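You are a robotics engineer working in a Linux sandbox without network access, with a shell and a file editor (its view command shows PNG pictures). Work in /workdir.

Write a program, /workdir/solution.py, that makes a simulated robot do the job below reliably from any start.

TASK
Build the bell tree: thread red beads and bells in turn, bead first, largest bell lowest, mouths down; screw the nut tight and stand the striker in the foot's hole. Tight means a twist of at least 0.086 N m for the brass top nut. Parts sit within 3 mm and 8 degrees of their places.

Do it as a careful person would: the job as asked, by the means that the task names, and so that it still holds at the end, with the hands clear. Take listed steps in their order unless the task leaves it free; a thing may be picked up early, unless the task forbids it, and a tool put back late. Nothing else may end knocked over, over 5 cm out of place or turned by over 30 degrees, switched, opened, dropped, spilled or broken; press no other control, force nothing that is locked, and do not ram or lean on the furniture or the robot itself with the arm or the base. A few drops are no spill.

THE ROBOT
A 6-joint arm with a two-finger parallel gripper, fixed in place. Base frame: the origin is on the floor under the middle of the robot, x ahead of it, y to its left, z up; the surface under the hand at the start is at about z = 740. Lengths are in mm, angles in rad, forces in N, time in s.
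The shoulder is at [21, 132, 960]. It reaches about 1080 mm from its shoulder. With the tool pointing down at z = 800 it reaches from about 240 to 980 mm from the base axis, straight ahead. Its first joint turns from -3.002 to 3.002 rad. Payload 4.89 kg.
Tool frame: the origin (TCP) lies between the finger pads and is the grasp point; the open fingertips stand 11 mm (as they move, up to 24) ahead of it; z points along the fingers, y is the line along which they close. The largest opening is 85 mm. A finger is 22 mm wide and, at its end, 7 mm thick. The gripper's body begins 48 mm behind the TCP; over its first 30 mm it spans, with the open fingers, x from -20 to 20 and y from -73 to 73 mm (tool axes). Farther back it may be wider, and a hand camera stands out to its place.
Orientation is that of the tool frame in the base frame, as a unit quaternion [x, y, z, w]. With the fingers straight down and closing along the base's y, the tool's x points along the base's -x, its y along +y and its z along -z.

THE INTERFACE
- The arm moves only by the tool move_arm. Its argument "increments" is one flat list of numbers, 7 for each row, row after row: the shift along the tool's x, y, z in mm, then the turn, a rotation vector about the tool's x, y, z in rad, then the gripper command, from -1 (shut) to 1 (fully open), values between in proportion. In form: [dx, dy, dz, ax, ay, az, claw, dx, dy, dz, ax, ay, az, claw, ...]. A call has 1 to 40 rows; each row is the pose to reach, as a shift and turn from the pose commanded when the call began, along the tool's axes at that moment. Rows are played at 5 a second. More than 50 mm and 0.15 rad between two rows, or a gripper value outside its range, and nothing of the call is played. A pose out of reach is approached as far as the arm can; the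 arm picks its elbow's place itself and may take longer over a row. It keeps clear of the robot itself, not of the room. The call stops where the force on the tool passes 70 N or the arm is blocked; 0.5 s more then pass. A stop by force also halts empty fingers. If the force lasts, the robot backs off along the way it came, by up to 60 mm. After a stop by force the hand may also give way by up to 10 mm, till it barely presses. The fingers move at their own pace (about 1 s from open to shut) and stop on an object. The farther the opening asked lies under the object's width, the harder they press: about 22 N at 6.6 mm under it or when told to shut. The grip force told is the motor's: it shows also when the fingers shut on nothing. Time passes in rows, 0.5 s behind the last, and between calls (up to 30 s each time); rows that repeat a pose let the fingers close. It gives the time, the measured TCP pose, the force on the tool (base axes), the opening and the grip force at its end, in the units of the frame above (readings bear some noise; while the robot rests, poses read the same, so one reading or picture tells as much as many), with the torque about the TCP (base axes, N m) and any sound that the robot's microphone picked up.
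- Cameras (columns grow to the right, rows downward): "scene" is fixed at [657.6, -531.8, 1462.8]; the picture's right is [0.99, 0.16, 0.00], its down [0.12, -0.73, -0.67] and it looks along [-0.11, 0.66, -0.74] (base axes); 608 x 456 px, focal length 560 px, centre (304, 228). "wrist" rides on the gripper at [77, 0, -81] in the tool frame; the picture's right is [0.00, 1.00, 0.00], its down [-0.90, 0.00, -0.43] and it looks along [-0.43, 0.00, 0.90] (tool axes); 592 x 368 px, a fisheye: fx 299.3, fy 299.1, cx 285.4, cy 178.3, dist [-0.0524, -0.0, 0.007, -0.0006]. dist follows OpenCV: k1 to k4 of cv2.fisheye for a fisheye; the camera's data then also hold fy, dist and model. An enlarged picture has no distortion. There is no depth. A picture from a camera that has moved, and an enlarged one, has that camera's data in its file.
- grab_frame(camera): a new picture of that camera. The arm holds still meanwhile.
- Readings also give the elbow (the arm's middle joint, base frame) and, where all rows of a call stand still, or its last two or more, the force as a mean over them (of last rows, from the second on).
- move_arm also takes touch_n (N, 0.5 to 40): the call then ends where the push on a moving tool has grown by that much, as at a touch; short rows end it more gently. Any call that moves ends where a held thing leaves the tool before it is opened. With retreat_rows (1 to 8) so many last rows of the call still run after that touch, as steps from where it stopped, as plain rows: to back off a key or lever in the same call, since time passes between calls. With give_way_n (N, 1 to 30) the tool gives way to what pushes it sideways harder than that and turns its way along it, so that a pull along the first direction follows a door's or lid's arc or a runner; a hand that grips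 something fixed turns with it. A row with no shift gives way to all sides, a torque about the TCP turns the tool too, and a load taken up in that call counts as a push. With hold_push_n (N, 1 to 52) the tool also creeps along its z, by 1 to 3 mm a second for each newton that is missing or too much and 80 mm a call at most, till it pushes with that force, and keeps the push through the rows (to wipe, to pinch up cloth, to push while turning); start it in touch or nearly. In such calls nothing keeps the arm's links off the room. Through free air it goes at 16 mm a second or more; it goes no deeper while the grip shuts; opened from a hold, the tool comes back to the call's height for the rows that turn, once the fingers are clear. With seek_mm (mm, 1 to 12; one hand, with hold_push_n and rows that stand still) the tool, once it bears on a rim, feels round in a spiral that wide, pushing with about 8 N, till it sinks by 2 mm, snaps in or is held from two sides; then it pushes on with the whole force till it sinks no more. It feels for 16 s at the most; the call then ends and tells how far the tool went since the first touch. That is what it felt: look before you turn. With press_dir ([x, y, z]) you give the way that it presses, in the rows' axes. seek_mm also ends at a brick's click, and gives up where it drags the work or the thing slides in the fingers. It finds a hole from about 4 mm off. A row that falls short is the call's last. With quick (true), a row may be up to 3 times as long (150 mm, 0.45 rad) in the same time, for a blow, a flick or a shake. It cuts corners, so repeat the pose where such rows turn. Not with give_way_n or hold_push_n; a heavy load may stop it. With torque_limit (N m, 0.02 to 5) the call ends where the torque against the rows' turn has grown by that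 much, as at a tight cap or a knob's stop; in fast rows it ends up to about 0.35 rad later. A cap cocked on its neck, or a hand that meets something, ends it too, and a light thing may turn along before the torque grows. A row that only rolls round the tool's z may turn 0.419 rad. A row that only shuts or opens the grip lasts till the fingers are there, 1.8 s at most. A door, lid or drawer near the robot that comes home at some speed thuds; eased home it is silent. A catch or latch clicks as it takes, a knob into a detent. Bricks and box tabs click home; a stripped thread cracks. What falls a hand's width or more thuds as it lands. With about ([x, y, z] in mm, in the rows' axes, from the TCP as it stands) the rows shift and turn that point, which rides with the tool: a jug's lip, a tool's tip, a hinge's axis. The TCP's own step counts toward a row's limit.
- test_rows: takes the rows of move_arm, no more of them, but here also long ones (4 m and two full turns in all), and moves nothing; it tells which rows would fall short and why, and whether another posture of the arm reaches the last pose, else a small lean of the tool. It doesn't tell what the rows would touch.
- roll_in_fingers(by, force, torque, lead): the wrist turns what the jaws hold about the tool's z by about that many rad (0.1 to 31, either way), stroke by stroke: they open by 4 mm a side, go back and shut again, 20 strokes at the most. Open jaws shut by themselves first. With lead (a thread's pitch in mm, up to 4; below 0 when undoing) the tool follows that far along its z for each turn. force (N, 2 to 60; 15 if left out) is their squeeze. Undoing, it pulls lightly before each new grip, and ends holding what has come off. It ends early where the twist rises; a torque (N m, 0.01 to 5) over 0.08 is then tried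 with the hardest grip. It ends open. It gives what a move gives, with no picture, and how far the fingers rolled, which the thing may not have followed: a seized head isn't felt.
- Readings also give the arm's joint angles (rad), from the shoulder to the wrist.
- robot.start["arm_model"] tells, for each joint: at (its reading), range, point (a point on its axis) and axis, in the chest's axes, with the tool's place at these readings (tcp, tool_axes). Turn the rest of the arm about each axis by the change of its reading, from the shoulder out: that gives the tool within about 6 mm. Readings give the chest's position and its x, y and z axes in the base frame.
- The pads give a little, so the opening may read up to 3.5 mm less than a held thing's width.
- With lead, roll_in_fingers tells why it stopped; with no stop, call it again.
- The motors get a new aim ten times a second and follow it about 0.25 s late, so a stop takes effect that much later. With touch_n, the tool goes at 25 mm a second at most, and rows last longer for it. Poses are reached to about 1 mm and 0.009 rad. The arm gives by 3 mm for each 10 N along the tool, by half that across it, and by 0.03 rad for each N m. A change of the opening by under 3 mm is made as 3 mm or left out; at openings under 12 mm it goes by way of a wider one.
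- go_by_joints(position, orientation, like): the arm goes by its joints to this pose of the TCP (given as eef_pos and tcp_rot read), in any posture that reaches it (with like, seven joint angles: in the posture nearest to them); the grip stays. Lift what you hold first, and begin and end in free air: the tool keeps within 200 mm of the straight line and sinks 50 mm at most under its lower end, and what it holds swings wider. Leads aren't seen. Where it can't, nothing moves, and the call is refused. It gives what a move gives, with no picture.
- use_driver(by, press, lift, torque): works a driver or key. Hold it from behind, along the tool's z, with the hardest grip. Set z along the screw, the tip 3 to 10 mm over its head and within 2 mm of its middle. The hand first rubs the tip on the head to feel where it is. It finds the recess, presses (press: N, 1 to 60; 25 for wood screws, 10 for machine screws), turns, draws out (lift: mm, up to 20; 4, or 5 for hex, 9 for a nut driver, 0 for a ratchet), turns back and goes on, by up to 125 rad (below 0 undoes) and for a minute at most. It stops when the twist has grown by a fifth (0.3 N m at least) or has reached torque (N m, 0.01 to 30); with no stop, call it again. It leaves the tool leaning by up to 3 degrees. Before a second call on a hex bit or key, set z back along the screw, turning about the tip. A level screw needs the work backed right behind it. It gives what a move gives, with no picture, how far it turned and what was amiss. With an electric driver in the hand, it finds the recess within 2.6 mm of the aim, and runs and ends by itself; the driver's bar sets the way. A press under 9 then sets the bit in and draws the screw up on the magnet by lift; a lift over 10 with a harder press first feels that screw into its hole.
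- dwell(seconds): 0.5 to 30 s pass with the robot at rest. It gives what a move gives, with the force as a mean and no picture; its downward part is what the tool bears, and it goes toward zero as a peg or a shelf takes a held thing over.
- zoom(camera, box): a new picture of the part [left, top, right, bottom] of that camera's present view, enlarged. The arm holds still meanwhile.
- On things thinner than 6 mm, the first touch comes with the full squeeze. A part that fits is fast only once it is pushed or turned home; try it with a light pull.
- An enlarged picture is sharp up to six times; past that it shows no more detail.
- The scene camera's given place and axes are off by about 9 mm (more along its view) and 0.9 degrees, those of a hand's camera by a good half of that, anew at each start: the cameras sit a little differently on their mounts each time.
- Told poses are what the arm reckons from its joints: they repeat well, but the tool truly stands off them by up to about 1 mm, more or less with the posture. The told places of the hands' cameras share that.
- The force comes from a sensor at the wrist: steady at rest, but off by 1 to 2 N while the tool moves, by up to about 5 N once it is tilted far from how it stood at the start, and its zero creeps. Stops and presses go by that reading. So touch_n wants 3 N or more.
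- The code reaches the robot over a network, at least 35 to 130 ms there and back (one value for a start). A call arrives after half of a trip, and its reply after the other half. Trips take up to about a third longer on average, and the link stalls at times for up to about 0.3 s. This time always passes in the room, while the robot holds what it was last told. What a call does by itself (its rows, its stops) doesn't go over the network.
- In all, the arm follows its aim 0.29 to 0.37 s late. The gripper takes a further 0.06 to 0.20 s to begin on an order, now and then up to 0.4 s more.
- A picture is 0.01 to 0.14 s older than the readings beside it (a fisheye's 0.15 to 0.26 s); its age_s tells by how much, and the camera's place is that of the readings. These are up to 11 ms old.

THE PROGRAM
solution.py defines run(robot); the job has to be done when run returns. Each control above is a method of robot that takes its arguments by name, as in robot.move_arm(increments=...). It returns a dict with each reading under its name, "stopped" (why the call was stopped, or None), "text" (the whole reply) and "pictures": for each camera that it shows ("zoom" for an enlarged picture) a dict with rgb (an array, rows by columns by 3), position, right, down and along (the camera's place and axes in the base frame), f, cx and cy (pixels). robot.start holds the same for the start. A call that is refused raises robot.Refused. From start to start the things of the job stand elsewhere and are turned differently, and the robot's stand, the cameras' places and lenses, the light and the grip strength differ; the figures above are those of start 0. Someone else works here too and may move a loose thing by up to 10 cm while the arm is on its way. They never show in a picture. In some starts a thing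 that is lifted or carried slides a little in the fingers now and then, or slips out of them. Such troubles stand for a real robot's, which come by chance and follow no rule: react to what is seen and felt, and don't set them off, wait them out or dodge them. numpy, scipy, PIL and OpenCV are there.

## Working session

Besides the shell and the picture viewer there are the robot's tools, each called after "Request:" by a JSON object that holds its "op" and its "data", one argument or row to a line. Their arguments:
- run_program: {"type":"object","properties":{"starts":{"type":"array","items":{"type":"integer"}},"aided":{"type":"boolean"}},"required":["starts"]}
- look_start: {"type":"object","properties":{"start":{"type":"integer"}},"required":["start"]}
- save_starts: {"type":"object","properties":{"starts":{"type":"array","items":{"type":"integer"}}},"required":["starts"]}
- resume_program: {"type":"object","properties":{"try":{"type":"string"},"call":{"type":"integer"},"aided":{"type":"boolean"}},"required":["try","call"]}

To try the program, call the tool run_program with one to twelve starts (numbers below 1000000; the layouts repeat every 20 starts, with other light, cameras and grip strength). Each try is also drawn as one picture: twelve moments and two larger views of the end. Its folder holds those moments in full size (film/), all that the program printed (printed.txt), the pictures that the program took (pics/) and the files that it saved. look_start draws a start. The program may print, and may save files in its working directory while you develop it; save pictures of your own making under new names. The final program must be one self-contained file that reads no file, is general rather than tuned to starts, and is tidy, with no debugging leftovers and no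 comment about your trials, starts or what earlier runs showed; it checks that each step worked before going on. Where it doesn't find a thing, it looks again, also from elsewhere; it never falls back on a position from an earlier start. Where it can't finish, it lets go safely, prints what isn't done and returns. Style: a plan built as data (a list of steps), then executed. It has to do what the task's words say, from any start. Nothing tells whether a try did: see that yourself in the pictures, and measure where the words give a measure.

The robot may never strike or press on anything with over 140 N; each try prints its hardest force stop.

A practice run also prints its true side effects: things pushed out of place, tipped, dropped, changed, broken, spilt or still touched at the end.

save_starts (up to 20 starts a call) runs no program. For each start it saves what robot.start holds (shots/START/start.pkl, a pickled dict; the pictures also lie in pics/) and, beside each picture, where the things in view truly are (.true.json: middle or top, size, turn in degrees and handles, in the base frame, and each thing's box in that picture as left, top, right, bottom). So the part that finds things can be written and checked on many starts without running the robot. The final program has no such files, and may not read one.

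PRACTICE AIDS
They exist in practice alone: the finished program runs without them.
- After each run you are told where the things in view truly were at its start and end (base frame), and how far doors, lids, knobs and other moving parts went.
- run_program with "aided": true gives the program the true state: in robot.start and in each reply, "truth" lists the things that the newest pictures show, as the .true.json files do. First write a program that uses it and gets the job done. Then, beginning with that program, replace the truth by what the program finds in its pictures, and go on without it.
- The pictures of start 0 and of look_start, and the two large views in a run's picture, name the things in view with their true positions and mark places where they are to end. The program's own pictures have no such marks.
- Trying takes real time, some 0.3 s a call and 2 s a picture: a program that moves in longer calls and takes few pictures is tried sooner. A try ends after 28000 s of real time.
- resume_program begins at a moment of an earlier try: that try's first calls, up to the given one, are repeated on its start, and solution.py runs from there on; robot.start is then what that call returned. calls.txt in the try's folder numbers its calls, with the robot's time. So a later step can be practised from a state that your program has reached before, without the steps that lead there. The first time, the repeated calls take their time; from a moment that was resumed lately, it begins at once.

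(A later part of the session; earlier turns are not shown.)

View /workdir/ov0.png

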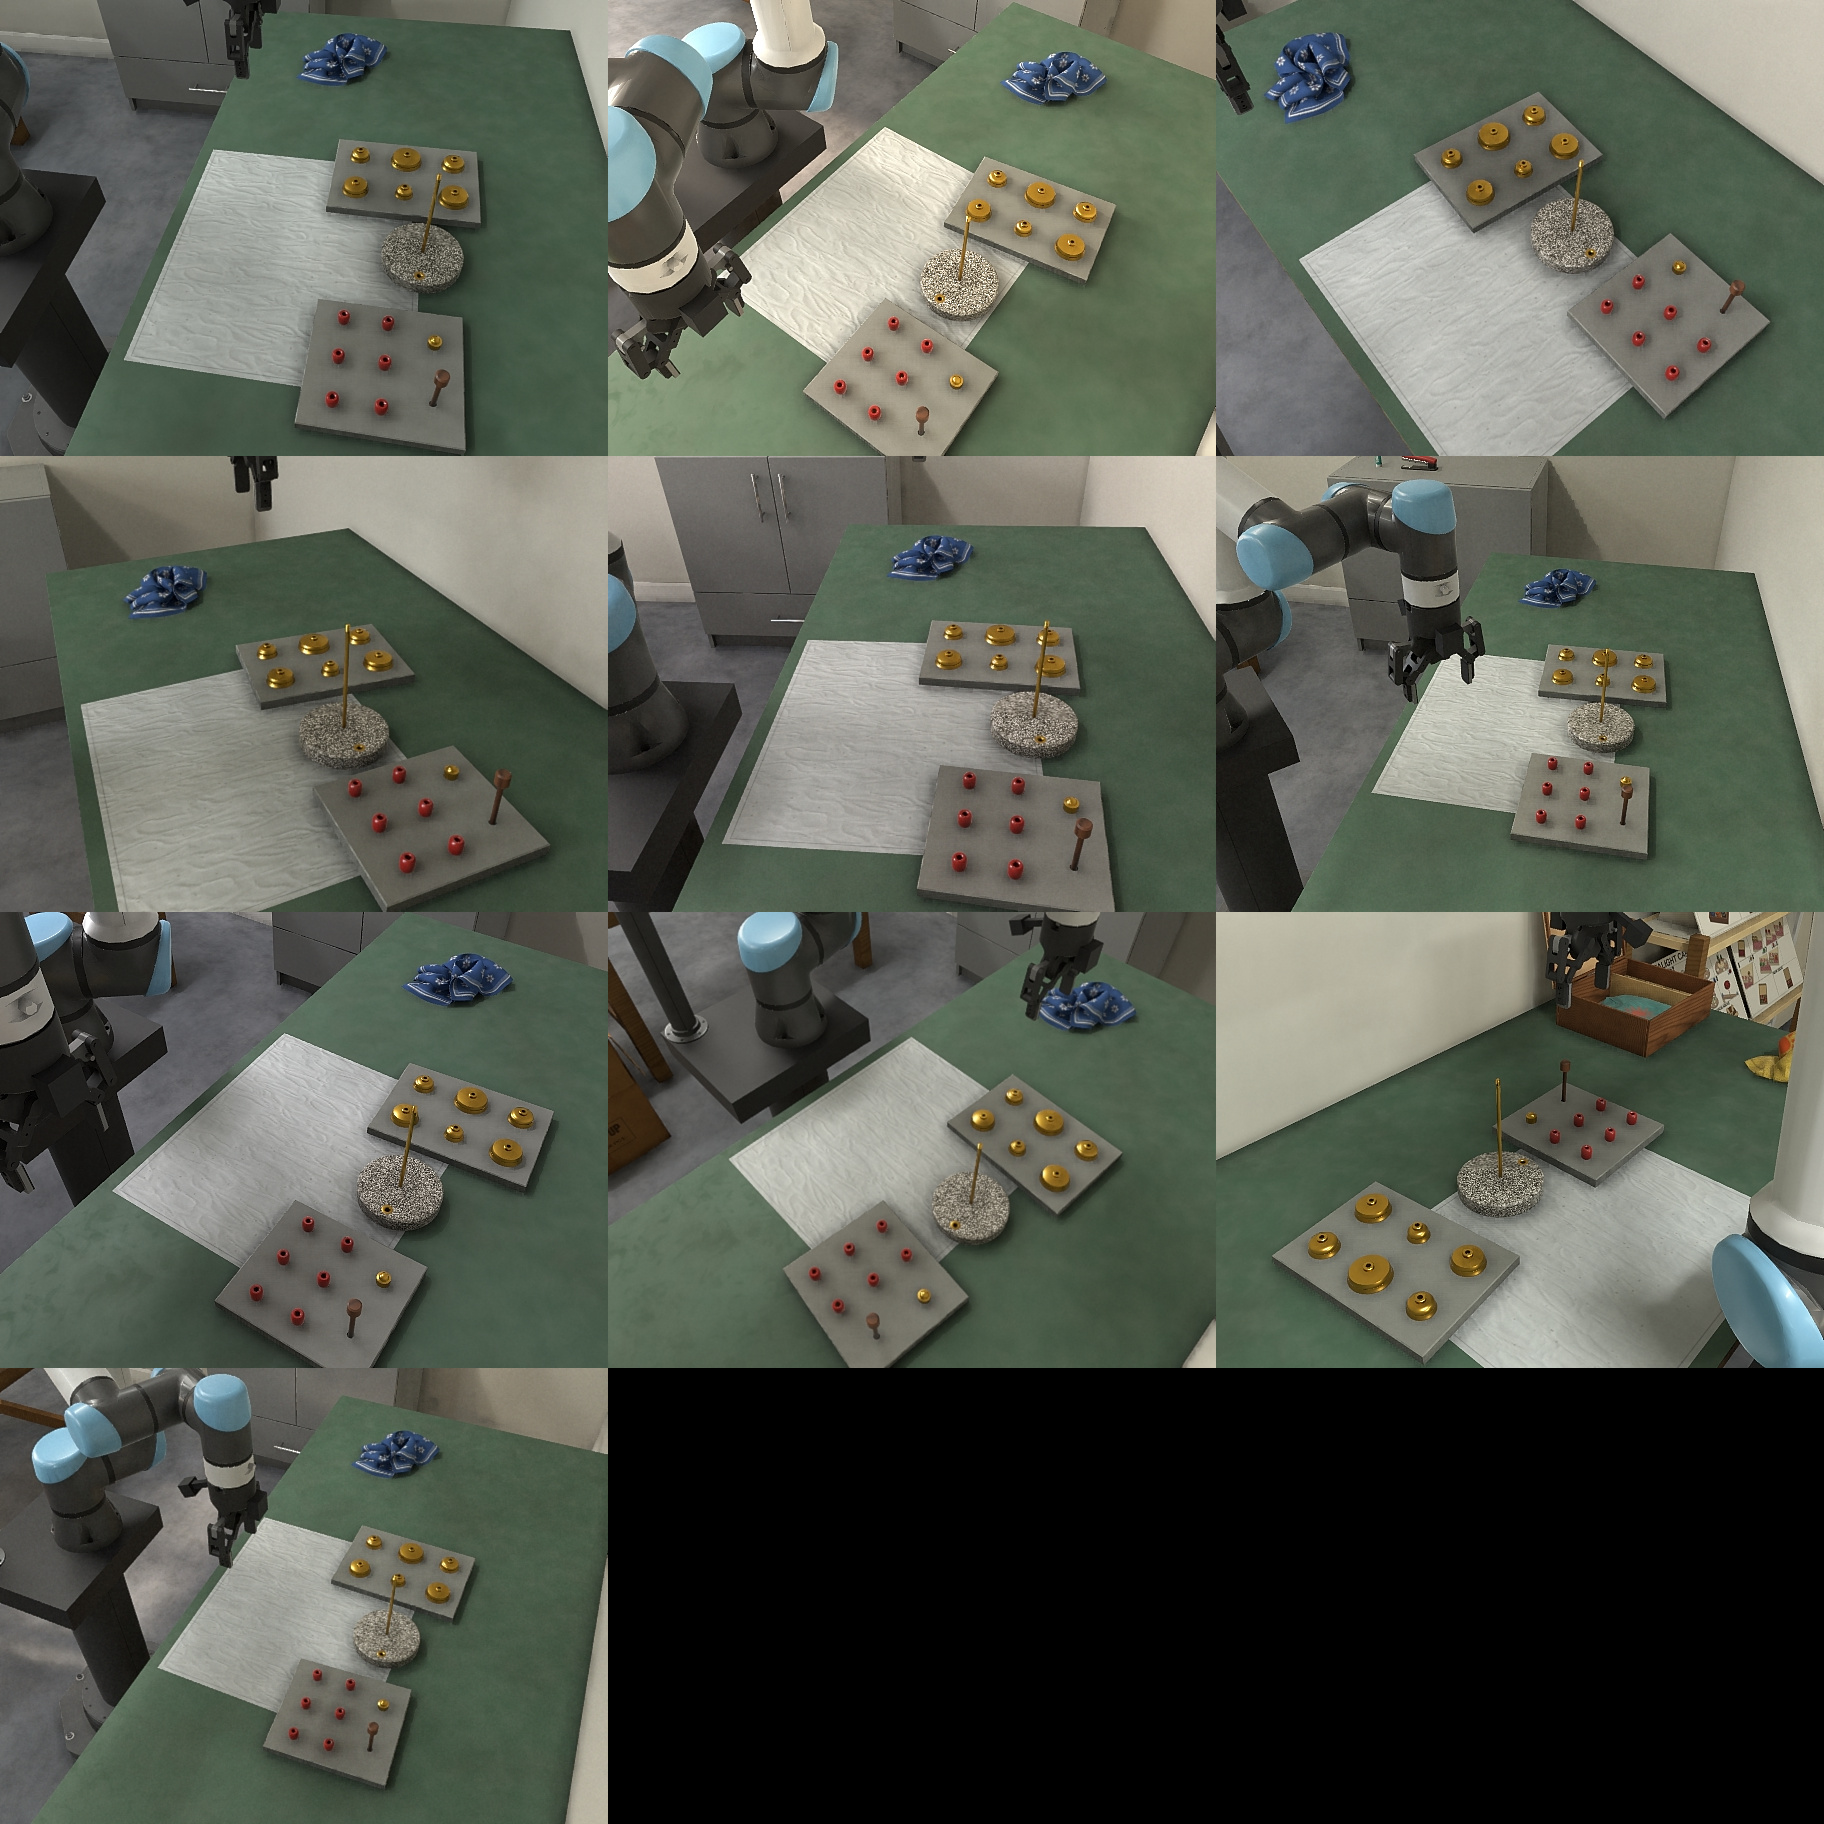

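View /workdir/ov1.png

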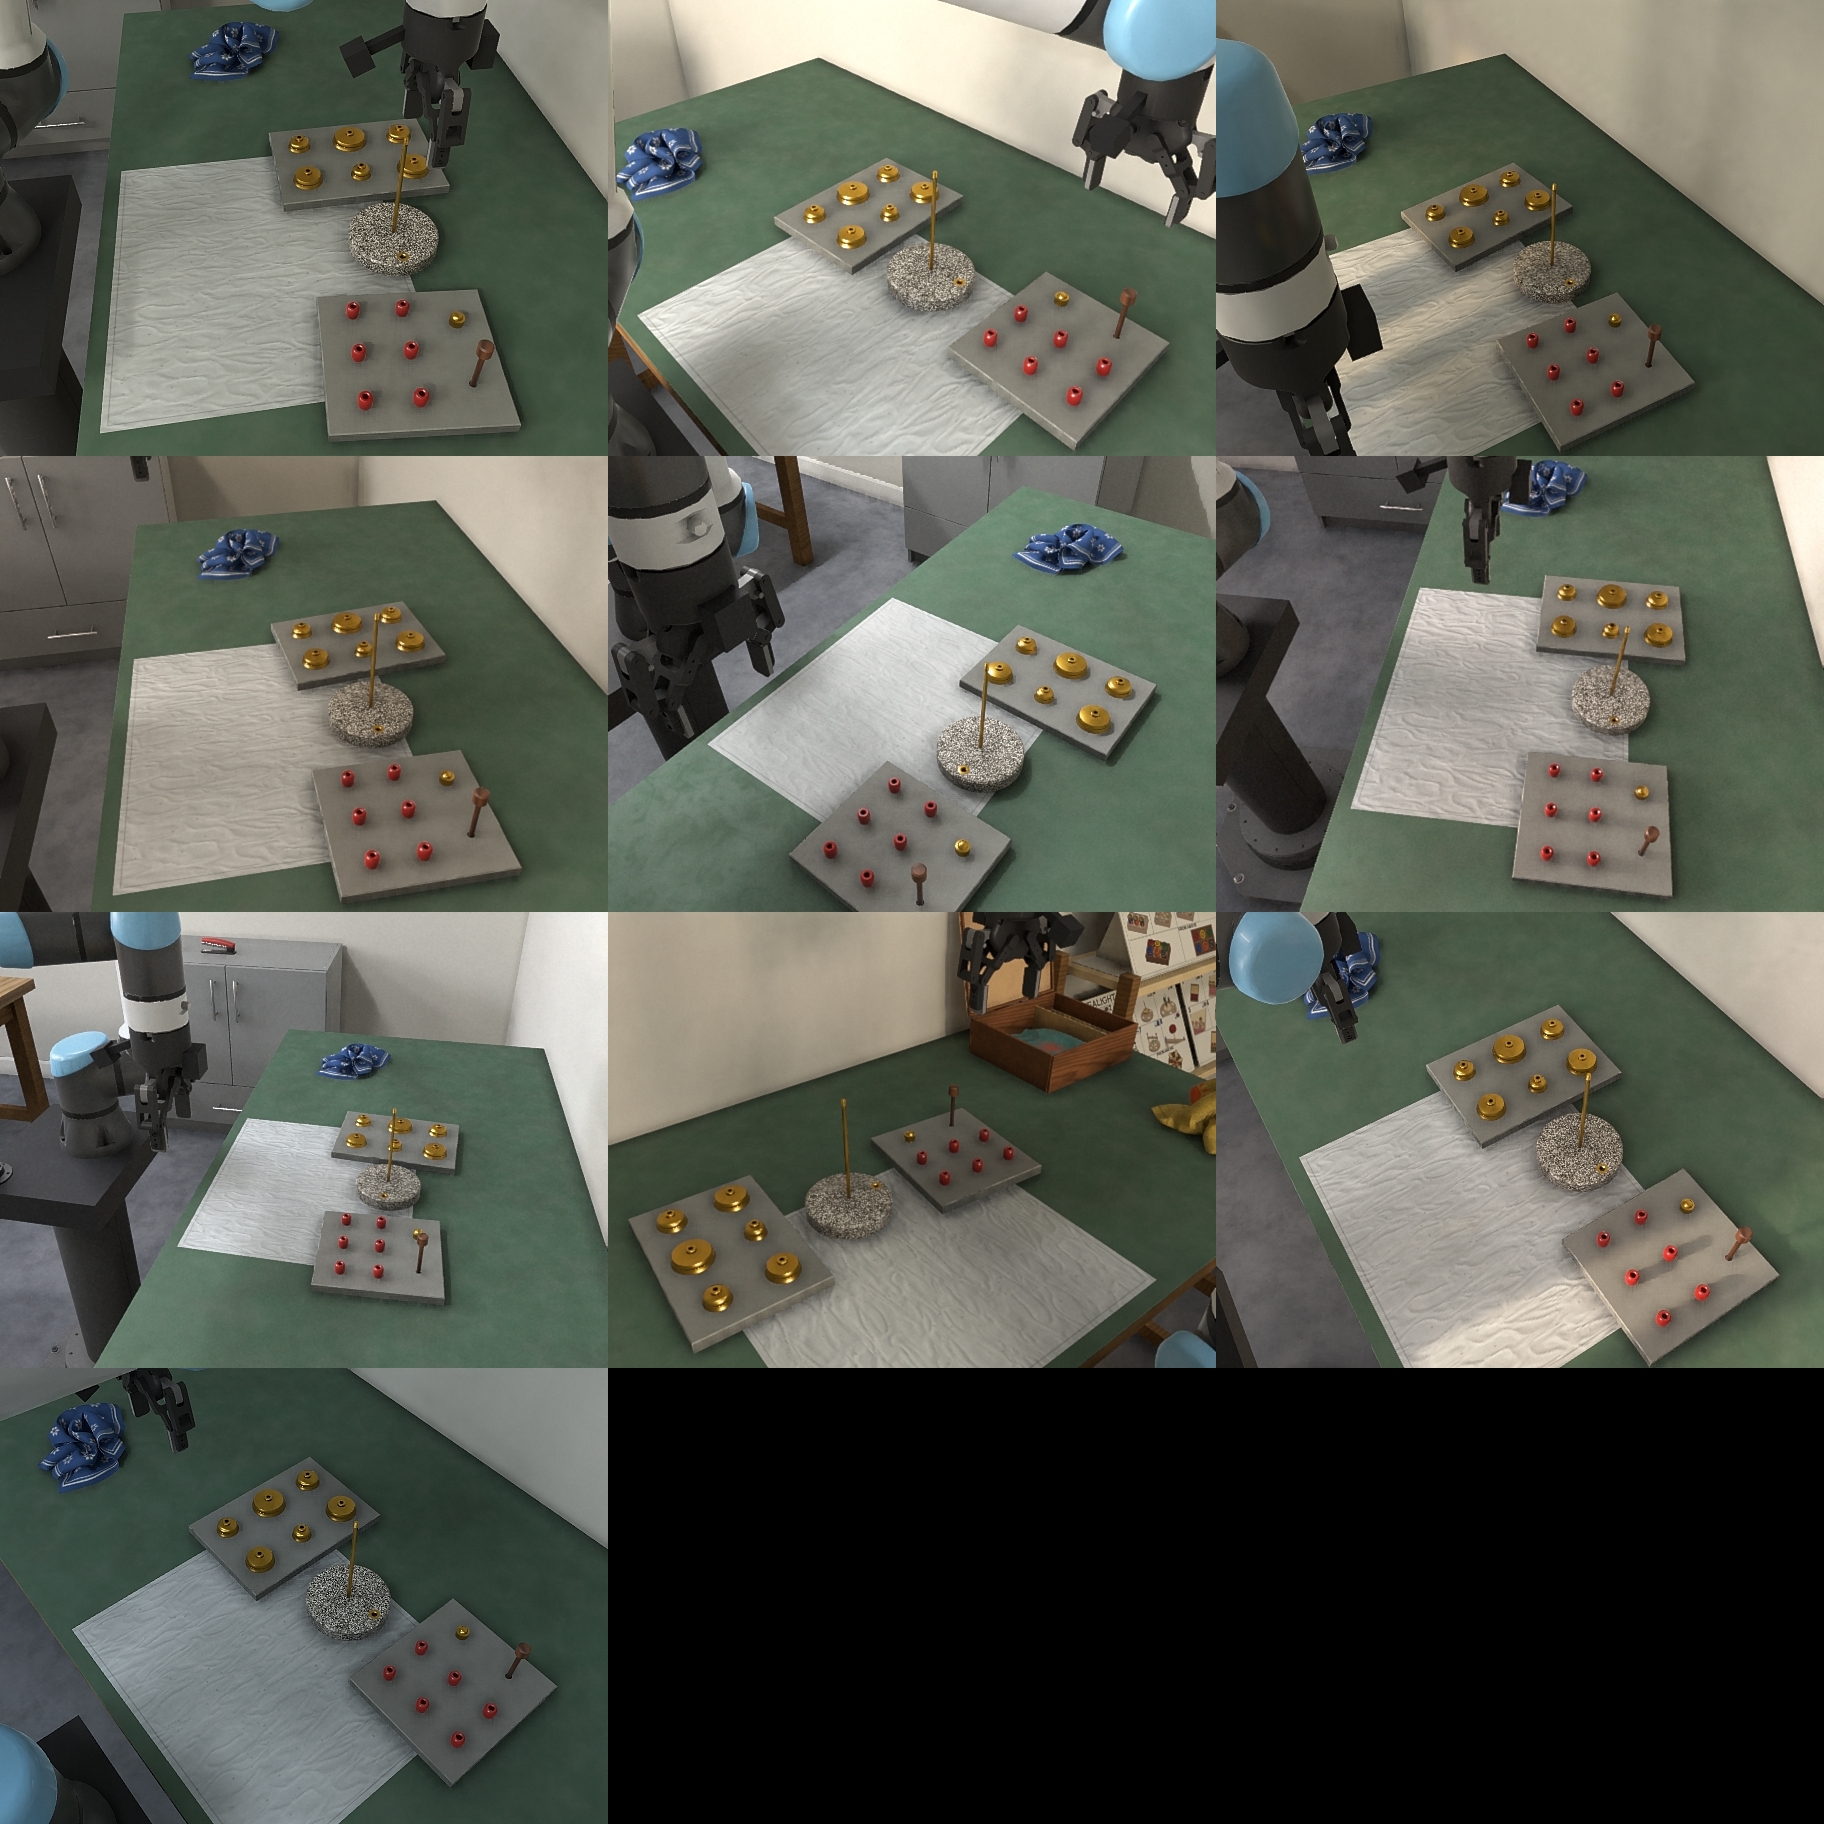

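```bash
cd /workdir; cat > base.py <<'E'
import numpy as np, cv2, pickle, time
from scipy.spatial.transform import Rotation as Rot

def tool_R(yaw, tilt=0.0):
    """yaw: direction the hand faces (camera on the opposite side); tilt>0 lifts the camera side"""
    return (Rot.from_euler('z', yaw) * Rot.from_quat([0,1,0,0]) * Rot.from_euler('y', tilt)).as_matrix()

class Arm:
    def __init__(s, robot):
        s.r = robot; s.last = robot.start; s.claw = 1.0
    @property
    def p(s): return np.array(s.last['eef_pos'], float)
    @property
    def R(s): return Rot.from_quat(s.last['tcp_rot']).as_matrix()
    def go(s, p=None, R=None, claw=None, step=40., astep=0.13, hold=0, **kw):
        p0, R0 = s.p, s.R
        p = p0 if p is None else np.array(p, float); R = R0 if R is None else R
        if claw is not None: s.claw = claw
        d = R0.T @ (p - p0); a = Rot.from_matrix(R0.T @ R).as_rotvec()
        n = max(1, int(np.ceil(max(np.linalg.norm(d)/step, np.linalg.norm(a)/astep))))
        rows = [[*(d*k/n), *(a*k/n), s.claw] for k in range(1, n+1)]
        rows += [rows[-1]]*hold
        t=time.time()
        s.last = s.r.move_arm(increments=[float(x) for r in rows for x in r], **kw)
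        print('go', np.round(p,1), '->', s.last['eef_pos'], s.last['stopped'], s.last['contact_force'], s.last['width'], list(s.last.get('pictures',{})), round(time.time()-t,2))
        return s.last

def project(pic, P):
    P = np.atleast_2d(P) - pic['position']
    x, y, z = P @ pic['right'], P @ pic['down'], P @ pic['along']
    if pic.get('model') == 'fisheye':
        r = np.hypot(x, y); th = np.arctan2(r, z); k = pic['dist']
        td = th*(1 + k[0]*th**2 + k[1]*th**4 + k[2]*th**6 + k[3]*th**8)
        sc = td/np.maximum(r, 1e-9)
        return np.c_[pic['cx'] + pic['f']*x*sc, pic['cy'] + pic['fy']*y*sc]
    return np.c_[pic['cx'] + pic['f']*x/z, pic['cy'] + pic['f']*y/z]
E
cat base.py > solution.py; cat >> solution.py <<'E'

def run(robot):
    a = Arm(robot)
    T = robot.start['truth']
    print(type(T), T if not isinstance(T, list) else len(T))
    T = T if isinstance(T, list) else T['things']
    pos = {t['name']: np.array(t['centre']) for t in T}
    log = []
    def zoom(P, half, cam='wrist'):
        pic = robot.grab_frame(camera=cam)['pictures'][cam]
        u, v = project(pic, P)[0]
        t=time.time()
        z = robot.zoom(camera=cam, box=[int(u-half), int(v-half*0.75), int(u+half), int(v+half*0.75)])
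        print(z['text'], {k:(v if k!='rgb' else v.shape) for k,v in z['pictures']['zoom'].items()}, time.time()-t)
        log.append((pic, z['pictures']['zoom'], a.p, a.R))
    st = pos['bell tree stand']
    a.go([st[0]-100, st[1], 1020], tool_R(0)); print(a.last['text'])
    a.go([st[0], st[1], 975], tool_R(0))
    zoom([st[0], st[1], 930], 40)
    zoom([st[0], st[1], 764], 110)
    a.go([st[0]-120, st[1], 975], tool_R(0))
    a.go([st[0]-60, st[1], 870], tool_R(0, 0.9))
    zoom([st[0], st[1], 930], 50)
    a.go([st[0]-150, st[1], 975], tool_R(0))
    for n in ['brass top nut', 'red spacer bead', 'wooden striker', 'largest chime bell', 'smallest chime bell']:
        P = pos[n]
        a.go([a.p[0], a.p[1], 975], tool_R(0))
        a.go([P[0]-10, P[1], 975], tool_R(0))
        a.go([P[0]-10, P[1], 810 if 'str' not in n else 870], tool_R(0))
        zoom(P, 90 if 'large' in n or 'str' in n else 50)
    pickle.dump(log, open('log.pkl','wb'))
E
```

```text
(no output)
```

Request:
{"op": "run_program", "data": {
  "starts": [0],
  "aided": true
}}

```text
start 0: the program crashed; ended at 8 s after 10 calls; force stops 1, the hardest at 70 N; side effects: none; picture: runs/003_start0/film.png
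truly, at the start (base frame, mm): bell tree stand middle [744.0, 72.0, 838.0], turned -94.0 degrees; red spacer bead middle [698.0, -75.0, 768.0], turned -90.0 degrees; largest chime bell middle [708.0, 300.0, 768.0], turned -90.0 degrees; red spacer bead middle [698.0, -140.0, 768.0], turned -90.0 degrees; large chime bell middle [796.0, 210.0, 768.0], turned -90.0 degrees; red spacer bead middle [698.0, -205.0, 768.0], turned -90.0 degrees; broad chime bell middle [620.0, 210.0, 768.0], turned -90.0 degrees; red spacer bead middle [633.0, -75.0, 768.0], turned -90.0 degrees; narrow chime bell middle [796.0, 300.0, 768.0], turned -90.0 degrees; red spacer bead middle [633.0, -140.0, 768.0], turned -90.0 degrees; little chime bell middle [620.0, 300.0, 768.0], turned -90.0 degrees; red spacer bead middle [633.0, -205.0, 768.0], turned -90.0 degrees; smallest chime bell middle [708.0, 210.0, 768.0], turned -90.0 degrees; wooden striker middle [766.0, -185.0, 791.0], turned -90.0 degrees; brass top nut middle [766.0, -95.0, 767.0], turned -90.0 degrees; bell board middle [708.0, 255.0, 749.0], turned -90.0 degrees
truly, at the end (base frame, mm): bell tree stand middle [744.0, 72.0, 838.0], turned -94.0 degrees; red spacer bead middle [698.0, -75.0, 768.0], turned -90.0 degrees; largest chime bell middle [708.0, 300.0, 768.0], turned -90.0 degrees; red spacer bead middle [698.0, -140.0, 768.0], turned -90.0 degrees; large chime bell middle [796.0, 210.0, 768.0], turned -90.0 degrees; red spacer bead middle [698.0, -205.0, 768.0], turned -90.0 degrees; broad chime bell middle [620.0, 210.0, 768.0], turned -90.0 degrees; red spacer bead middle [633.0, -75.0, 768.0], turned -90.0 degrees; red spacer bead middle [633.0, -140.0, 768.0], turned -90.0 degrees; little chime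 bell middle [620.0, 300.0, 768.0], turned -90.0 degrees; red spacer bead middle [633.0, -205.0, 768.0], turned -90.0 degrees; smallest chime bell middle [708.0, 210.0, 768.0], turned -90.0 degrees; wooden striker middle [766.0, -185.0, 791.0], turned -90.0 degrees; brass top nut middle [766.0, -95.0, 767.0], turned -90.0 degrees; bell board middle [708.0, 255.0, 749.0], turned -90.0 degrees; bead board middle [698.0, -140.0, 752.0], turned -90.0 degrees
<class 'list'> 16
go [ 644.   72. 1020.] -> [643.5, 71.1, 1019.8] None [-0.2, 0.1, -0.1] 85.2 [] 1.95
t: 2.1
eef_pos: [643.5, 71.1, 1019.8]
tcp_rot: [0.0, 1.0, 0.001, -0.001]
contact_force: [-0.2, 0.1, -0.1]
moment: [-0.02, -0.05, 0.01]
width: 85.2
finger_force: 0.1
joint angles: [-0.11, 0.23, 0.0, 1.628, 1.857, 1.569, -0.11]
elbow: [157.0, -4.1, 1374.2]
joints allow a turn about the tool's z of: [3.142, -2.793]
chest position: [0.1, -0.2, 960.0]
chest axes: [[1.0, -0.0001, 0.0], [0.0001, 1.0, 0.0], [0.0, 0.0, 1.0]]
go [744.  72. 975.] -> [744.3, 73.2, 975.9] None [-0.3, 0.3, 0.1] 85.2 [] 1.0
7.23 times; it has an f, cx and cy of its own {'position': array([ 667.9,   72.3, 1056.3]), 'right': array([-1.2e-03,  1.0e+00,  3.0e-04]), 'down': array([0.9025, 0.0011, 0.4307]), 'along': array([ 4.307e-01,  8.000e-04, -9.025e-01]), 'f': 2164.0, 'cx': 306.3, 'cy': 83.6, 'age_s': 0.206, 'rgb': (592, 592, 3)} 1.2549140453338623
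2.31 times; it has an f, cx and cy of its own {'position': array([ 668.1,   72.4, 1056.2]), 'right': array([-1.3e-03,  1.0e+00,  4.0e-04]), 'down': array([0.9022, 0.001 , 0.4314]), 'along': array([ 4.314e-01,  9.000e-04, -9.022e-01]), 'f': 690.5, 'cx': 300.1, 'cy': 454.8, 'age_s': 0.182, 'rgb': (592, 592, 3)} 1.3224568367004395
go [624.  72. 975.] -> [624.1, 71.8, 974.5] None [0.5, -0.2, 0.0] 85.2 [] 1.76
go [684.  72. 870.] -> [676.3, 71.7, 885.2] stopped in row 7: the force on the tool passed its limit at 70 N (the readings are from after the stop); the commanded pose is now the measured one [1.7, 2.5, -0.4] 85.2 [] 2.16
Traceback (most recent call last):
  File "solution.py", line 59, in run
    zoom([st[0], st[1], 930], 50)
    ~~~~^^^^^^^^^^^^^^^^^^^^^^^^^
  File "solution.py", line 49, in zoom
    z = robot.zoom(camera=cam, box=[int(u-half), int(v-half*0.75), int(u+half), int(v+half*0.75)])
Refused: 453 is not a number from 0 to 368
```

View /workdir/runs/003_start0/film.png

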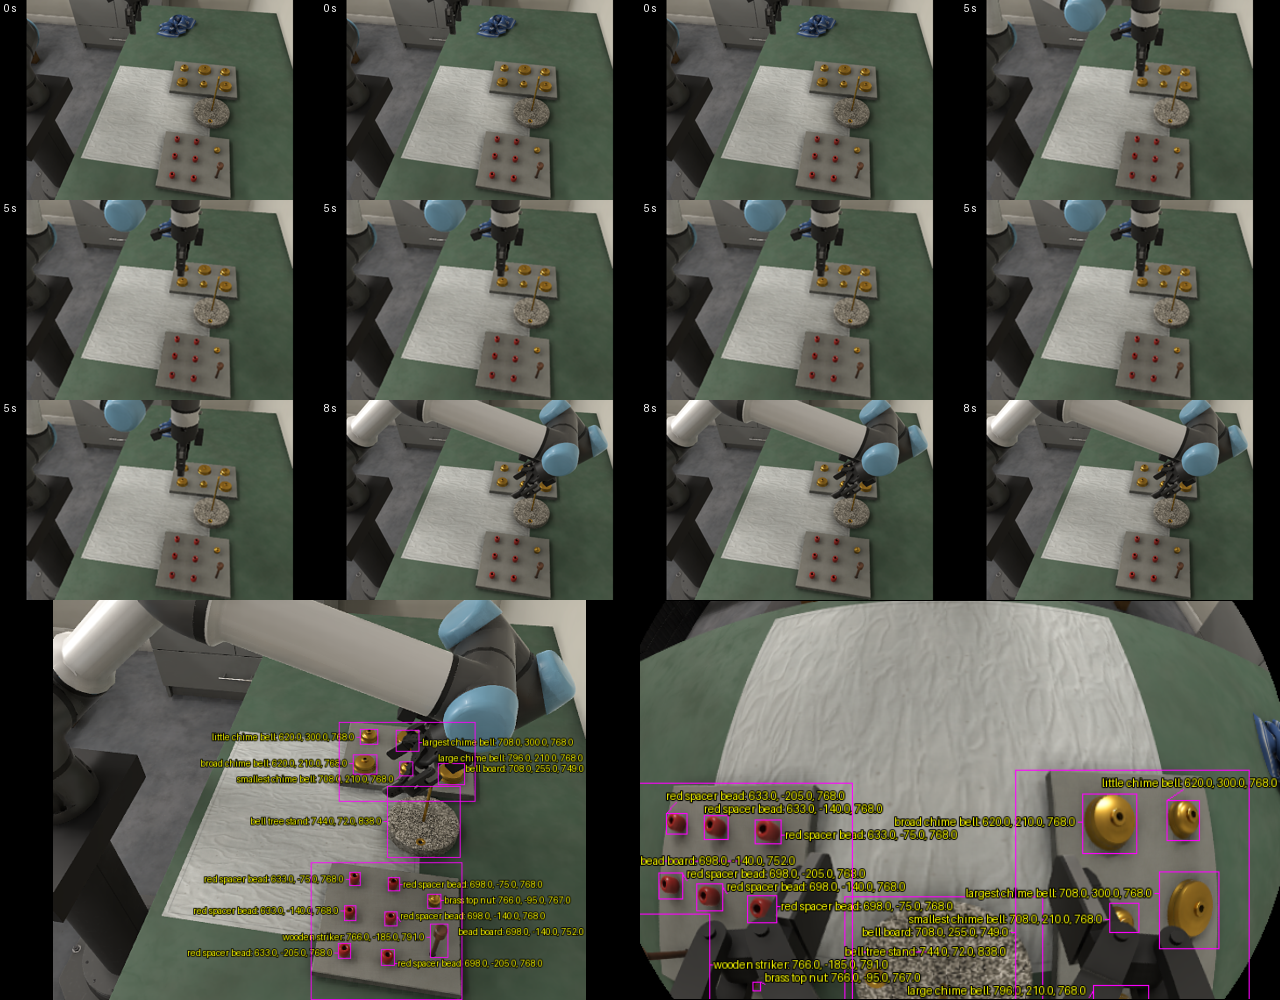

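```bash
cd /workdir; ls -R runs/003_start0; cat runs/003_start0/calls.txt | cut -c1-200
```

```text
runs/003_start0:
calls.txt
film
film.png
pics
printed.txt
solution.py

runs/003_start0/film:
00_0s.png
01_0s.png
02_0s.png
03_5s.png
04_5s.png
05_5s.png
06_5s.png
07_5s.png
08_5s.png
09_8s.png
10_8s.png
11_8s.png

runs/003_start0/pics:
000_scene.json
000_scene.png
000_wrist.json
000_wrist.png
003_wrist.json
003_wrist.png
004_zoom.json
004_zoom.png
005_wrist.json
005_wrist.png
006_zoom.json
006_zoom.png
010_wrist.json
010_wrist.png
1 2.1 s move_arm
2 3.4 s move_arm
3 3.4 s grab_frame
4 3.5 s zoom
5 3.6 s grab_frame
6 3.8 s zoom
7 5.2 s move_arm
8 7.4 s move_arm
9 7.5 s grab_frame
```

```bash
cd /workdir; cat > mont.py <<'E'
import sys, cv2, numpy as np
out, cols = sys.argv[1], int(sys.argv[2])
H=int(sys.argv[3])
ims=[]
for f in sys.argv[4:]:
    i=cv2.imread(f); i=cv2.resize(i,None,fx=H/i.shape[0],fy=H/i.shape[0],interpolation=cv2.INTER_AREA)
    cv2.putText(i,f.split('/')[-1][:-4],(3,14),0,0.5,(0,255,255),1); ims.append(i)
W=max(i.shape[1] for i in ims)
ims=[np.pad(i,((0,H-i.shape[0]),(0,W-i.shape[1]),(0,0))) for i in ims]
while len(ims)%cols: ims.append(ims[0]*0)
cv2.imwrite(out,np.vstack([np.hstack(ims[k:k+cols]) for k in range(0,len(ims),cols)]))
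E
python3 mont.py m.png 2 592 runs/003_start0/pics/004_zoom.png runs/003_start0/pics/006_zoom.png
cat base.py > solution.py; cat >> solution.py <<'E'

def run(robot):
    a = Arm(robot)
    T = robot.start['truth']
    pos = {t['name']: np.array(t['centre']) for t in T}
    log = []
    def zoom(P, half, cam='wrist'):
        pic = robot.grab_frame(camera=cam)['pictures'][cam]
        u, v = project(pic, P)[0]
        v = np.clip(v, half, 368-half)
        z = robot.zoom(camera=cam, box=[int(u-half), int(v-half), int(u+half), int(v+half)])
        log.append((pic, z['pictures']['zoom'], a.p, a.R))
    st = pos['bell tree stand']
    a.go([st[0]-150, st[1], 1020], tool_R(0))
    a.go([st[0]-50, st[1], 930], tool_R(0, -0.9))
    zoom([st[0], st[1], 925], 50)
    a.go([st[0]-20, st[1], 925], tool_R(0, -0.9))
    zoom([st[0], st[1], 925], 50)
    a.go([st[0]-50, st[1], 800], tool_R(0, -0.6))
    zoom([st[0], st[1], 770], 120)
    a.go([st[0]-150, st[1], 975], tool_R(0))
    for n in ['brass top nut', 'red spacer bead', 'wooden striker', 'largest chime bell', 'smallest chime bell']:
        P = pos[n]
        a.go([a.p[0], a.p[1], 975], tool_R(0))
        a.go([P[0]-10, P[1], 975], tool_R(0))
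        a.go([P[0], P[1], 795 if 'str' not in n else 860], tool_R(0))
        zoom(P, 90 if 'large' in n or 'str' in n else 50)
        a.go([P[0]-10, P[1], 820 if 'str' not in n else 840], tool_R(0, -0.6))
        zoom(P, 90 if 'large' in n or 'str' in n else 50)
    pickle.dump(log, open('log.pkl','wb'))
E
```

```text
(no output)
```

View /workdir/m.png

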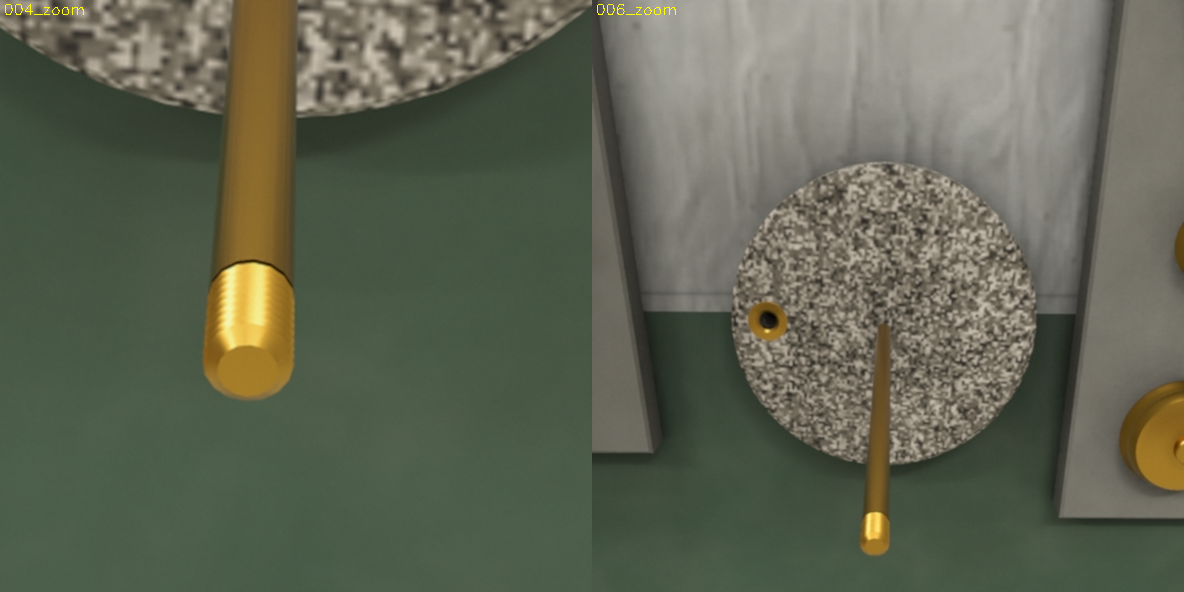

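Request:
{"op": "run_program", "data": {
  "starts": [0],
  "aided": true
}}

```text
start 0: the program ran to its end; ended at 49 s after 51 calls; force stops 0; side effects: none; picture: runs/004_start0/film.png
truly, at the start (base frame, mm): bell tree stand middle [744.0, 72.0, 838.0], turned -94.0 degrees; red spacer bead middle [698.0, -75.0, 768.0], turned -90.0 degrees; largest chime bell middle [708.0, 300.0, 768.0], turned -90.0 degrees; red spacer bead middle [698.0, -140.0, 768.0], turned -90.0 degrees; large chime bell middle [796.0, 210.0, 768.0], turned -90.0 degrees; red spacer bead middle [698.0, -205.0, 768.0], turned -90.0 degrees; broad chime bell middle [620.0, 210.0, 768.0], turned -90.0 degrees; red spacer bead middle [633.0, -75.0, 768.0], turned -90.0 degrees; narrow chime bell middle [796.0, 300.0, 768.0], turned -90.0 degrees; red spacer bead middle [633.0, -140.0, 768.0], turned -90.0 degrees; little chime bell middle [620.0, 300.0, 768.0], turned -90.0 degrees; red spacer bead middle [633.0, -205.0, 768.0], turned -90.0 degrees; smallest chime bell middle [708.0, 210.0, 768.0], turned -90.0 degrees; wooden striker middle [766.0, -185.0, 791.0], turned -90.0 degrees; brass top nut middle [766.0, -95.0, 767.0], turned -90.0 degrees; bell board middle [708.0, 255.0, 749.0], turned -90.0 degrees
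truly, at the end (base frame, mm): bell tree stand middle [744.0, 72.0, 838.0], turned -94.0 degrees; red spacer bead middle [698.0, -75.0, 768.0], turned -90.0 degrees; largest chime bell middle [708.0, 300.0, 768.0], turned -90.0 degrees; red spacer bead middle [698.0, -140.0, 768.0], turned -90.0 degrees; large chime bell middle [796.0, 210.0, 768.0], turned -90.0 degrees; red spacer bead middle [698.0, -205.0, 768.0], turned -90.0 degrees; broad chime bell middle [620.0, 210.0, 768.0], turned -90.0 degrees; red spacer bead middle [633.0, -75.0, 768.0], turned -90.0 degrees; narrow chime bell middle [796.0, 300.0, 768.0], turned -90.0 degrees; red spacer bead middle [633.0, -140.0, 768.0], turned -90.0 degrees; little chime bell middle [620.0, 300.0, 768.0], turned -90.0 degrees; red spacer bead middle [633.0, -205.0, 768.0], turned -90.0 degrees; smallest chime bell middle [708.0, 210.0, 768.0], turned -90.0 degrees; wooden striker middle [766.0, -185.0, 791.0], turned -90.0 degrees; brass top nut middle [766.0, -95.0, 767.0], turned -90.0 degrees; bell board middle [708.0, 255.0, 749.0], turned -90.0 degrees
go [ 594.   72. 1020.] -> [593.7, 71.6, 1020.6] None [-0.5, 0.3, -0.2] 85.2 [] 2.33
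go [694.  72. 930.] -> [694.1, 72.0, 930.4] None [-1.8, -4.1, 0.3] 85.2 [] 1.92
go [724.  72. 925.] -> [724.4, 71.9, 924.1] None [-0.9, -4.3, -0.3] 85.2 [] 0.98
go [694.  72. 800.] -> [693.8, 72.0, 799.3] None [-0.8, -2.9, -0.1] 85.2 [] 1.11
go [594.  72. 975.] -> [593.3, 72.9, 975.4] None [0.1, 0.0, -0.6] 85.2 [] 2.18
go [593.3  72.9 975. ] -> [593.5, 72.9, 975.3] None [0.2, -0.2, -0.3] 85.2 [] 0.89
go [756. -95. 975.] -> [756.2, -94.7, 974.4] None [-0.1, 0.0, 0.4] 85.2 [] 2.49
go [766. -95. 795.] -> [766.1, -96.3, 795.4] None [0.1, 0.2, 0.1] 85.2 [] 3.33
go [756. -95. 820.] -> [756.1, -95.1, 820.2] None [-1.3, -3.5, -0.6] 85.2 [] 1.46
go [756.1 -95.1 975. ] -> [756.1, -95.1, 975.2] None [0.4, -0.4, -0.8] 85.2 [] 1.54
go [ 623. -205.  975.] -> [622.7, -204.4, 974.7] None [-0.1, 0.0, -0.1] 85.2 [] 1.87
go [ 633. -205.  795.] -> [632.6, -206.0, 794.9] None [-0.2, 0.4, -0.6] 85.2 [] 1.51
go [ 623. -205.  820.] -> [622.5, -205.1, 820.4] None [-1.2, -3.0, -0.3] 85.2 [] 1.14
go [ 622.5 -205.1  975. ] -> [622.7, -205.2, 975.2] None [-0.1, -0.4, -0.1] 85.2 [] 1.25
go [ 756. -185.  975.] -> [756.3, -184.7, 973.5] None [-0.3, 0.0, -0.6] 85.2 [] 1.05
go [ 766. -185.  860.] -> [766.1, -185.6, 860.0] None [0.4, 0.1, 0.0] 85.2 [] 0.99
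go [ 756. -185.  840.] -> [756.4, -185.2, 841.0] None [-1.2, -2.8, -0.3] 85.2 [] 1.54
go [ 756.4 -185.2  975. ] -> [756.3, -184.9, 974.7] None [0.1, 0.0, 0.0] 85.2 [] 1.28
go [698. 300. 975.] -> [698.2, 298.5, 973.6] None [0.2, -0.7, -0.2] 85.2 [] 3.4
go [708. 300. 795.] -> [708.2, 301.2, 795.2] None [0.2, -0.1, 0.1] 85.2 [] 2.08
go [698. 300. 820.] -> [697.9, 299.8, 819.6] None [-0.9, -2.9, 0.0] 85.2 [] 1.83
go [697.9 299.8 975. ] -> [697.7, 299.9, 975.6] None [0.1, -0.2, 0.0] 85.2 [] 1.3
go [698. 210. 975.] -> [698.4, 209.5, 974.8] None [0.4, 0.1, -0.8] 85.2 [] 1.42
go [708. 210. 795.] -> [708.4, 210.1, 795.1] None [0.0, -0.1, 0.0] 85.2 [] 1.14
go [698. 210. 820.] -> [697.7, 209.7, 819.9] None [-0.8, -3.8, -0.3] 85.2 [] 1.88
```

```bash
cd /workdir; python3 mont.py m.png 4 440 runs/004_start0/pics/*zoom.png
```

```text
(no output)
```

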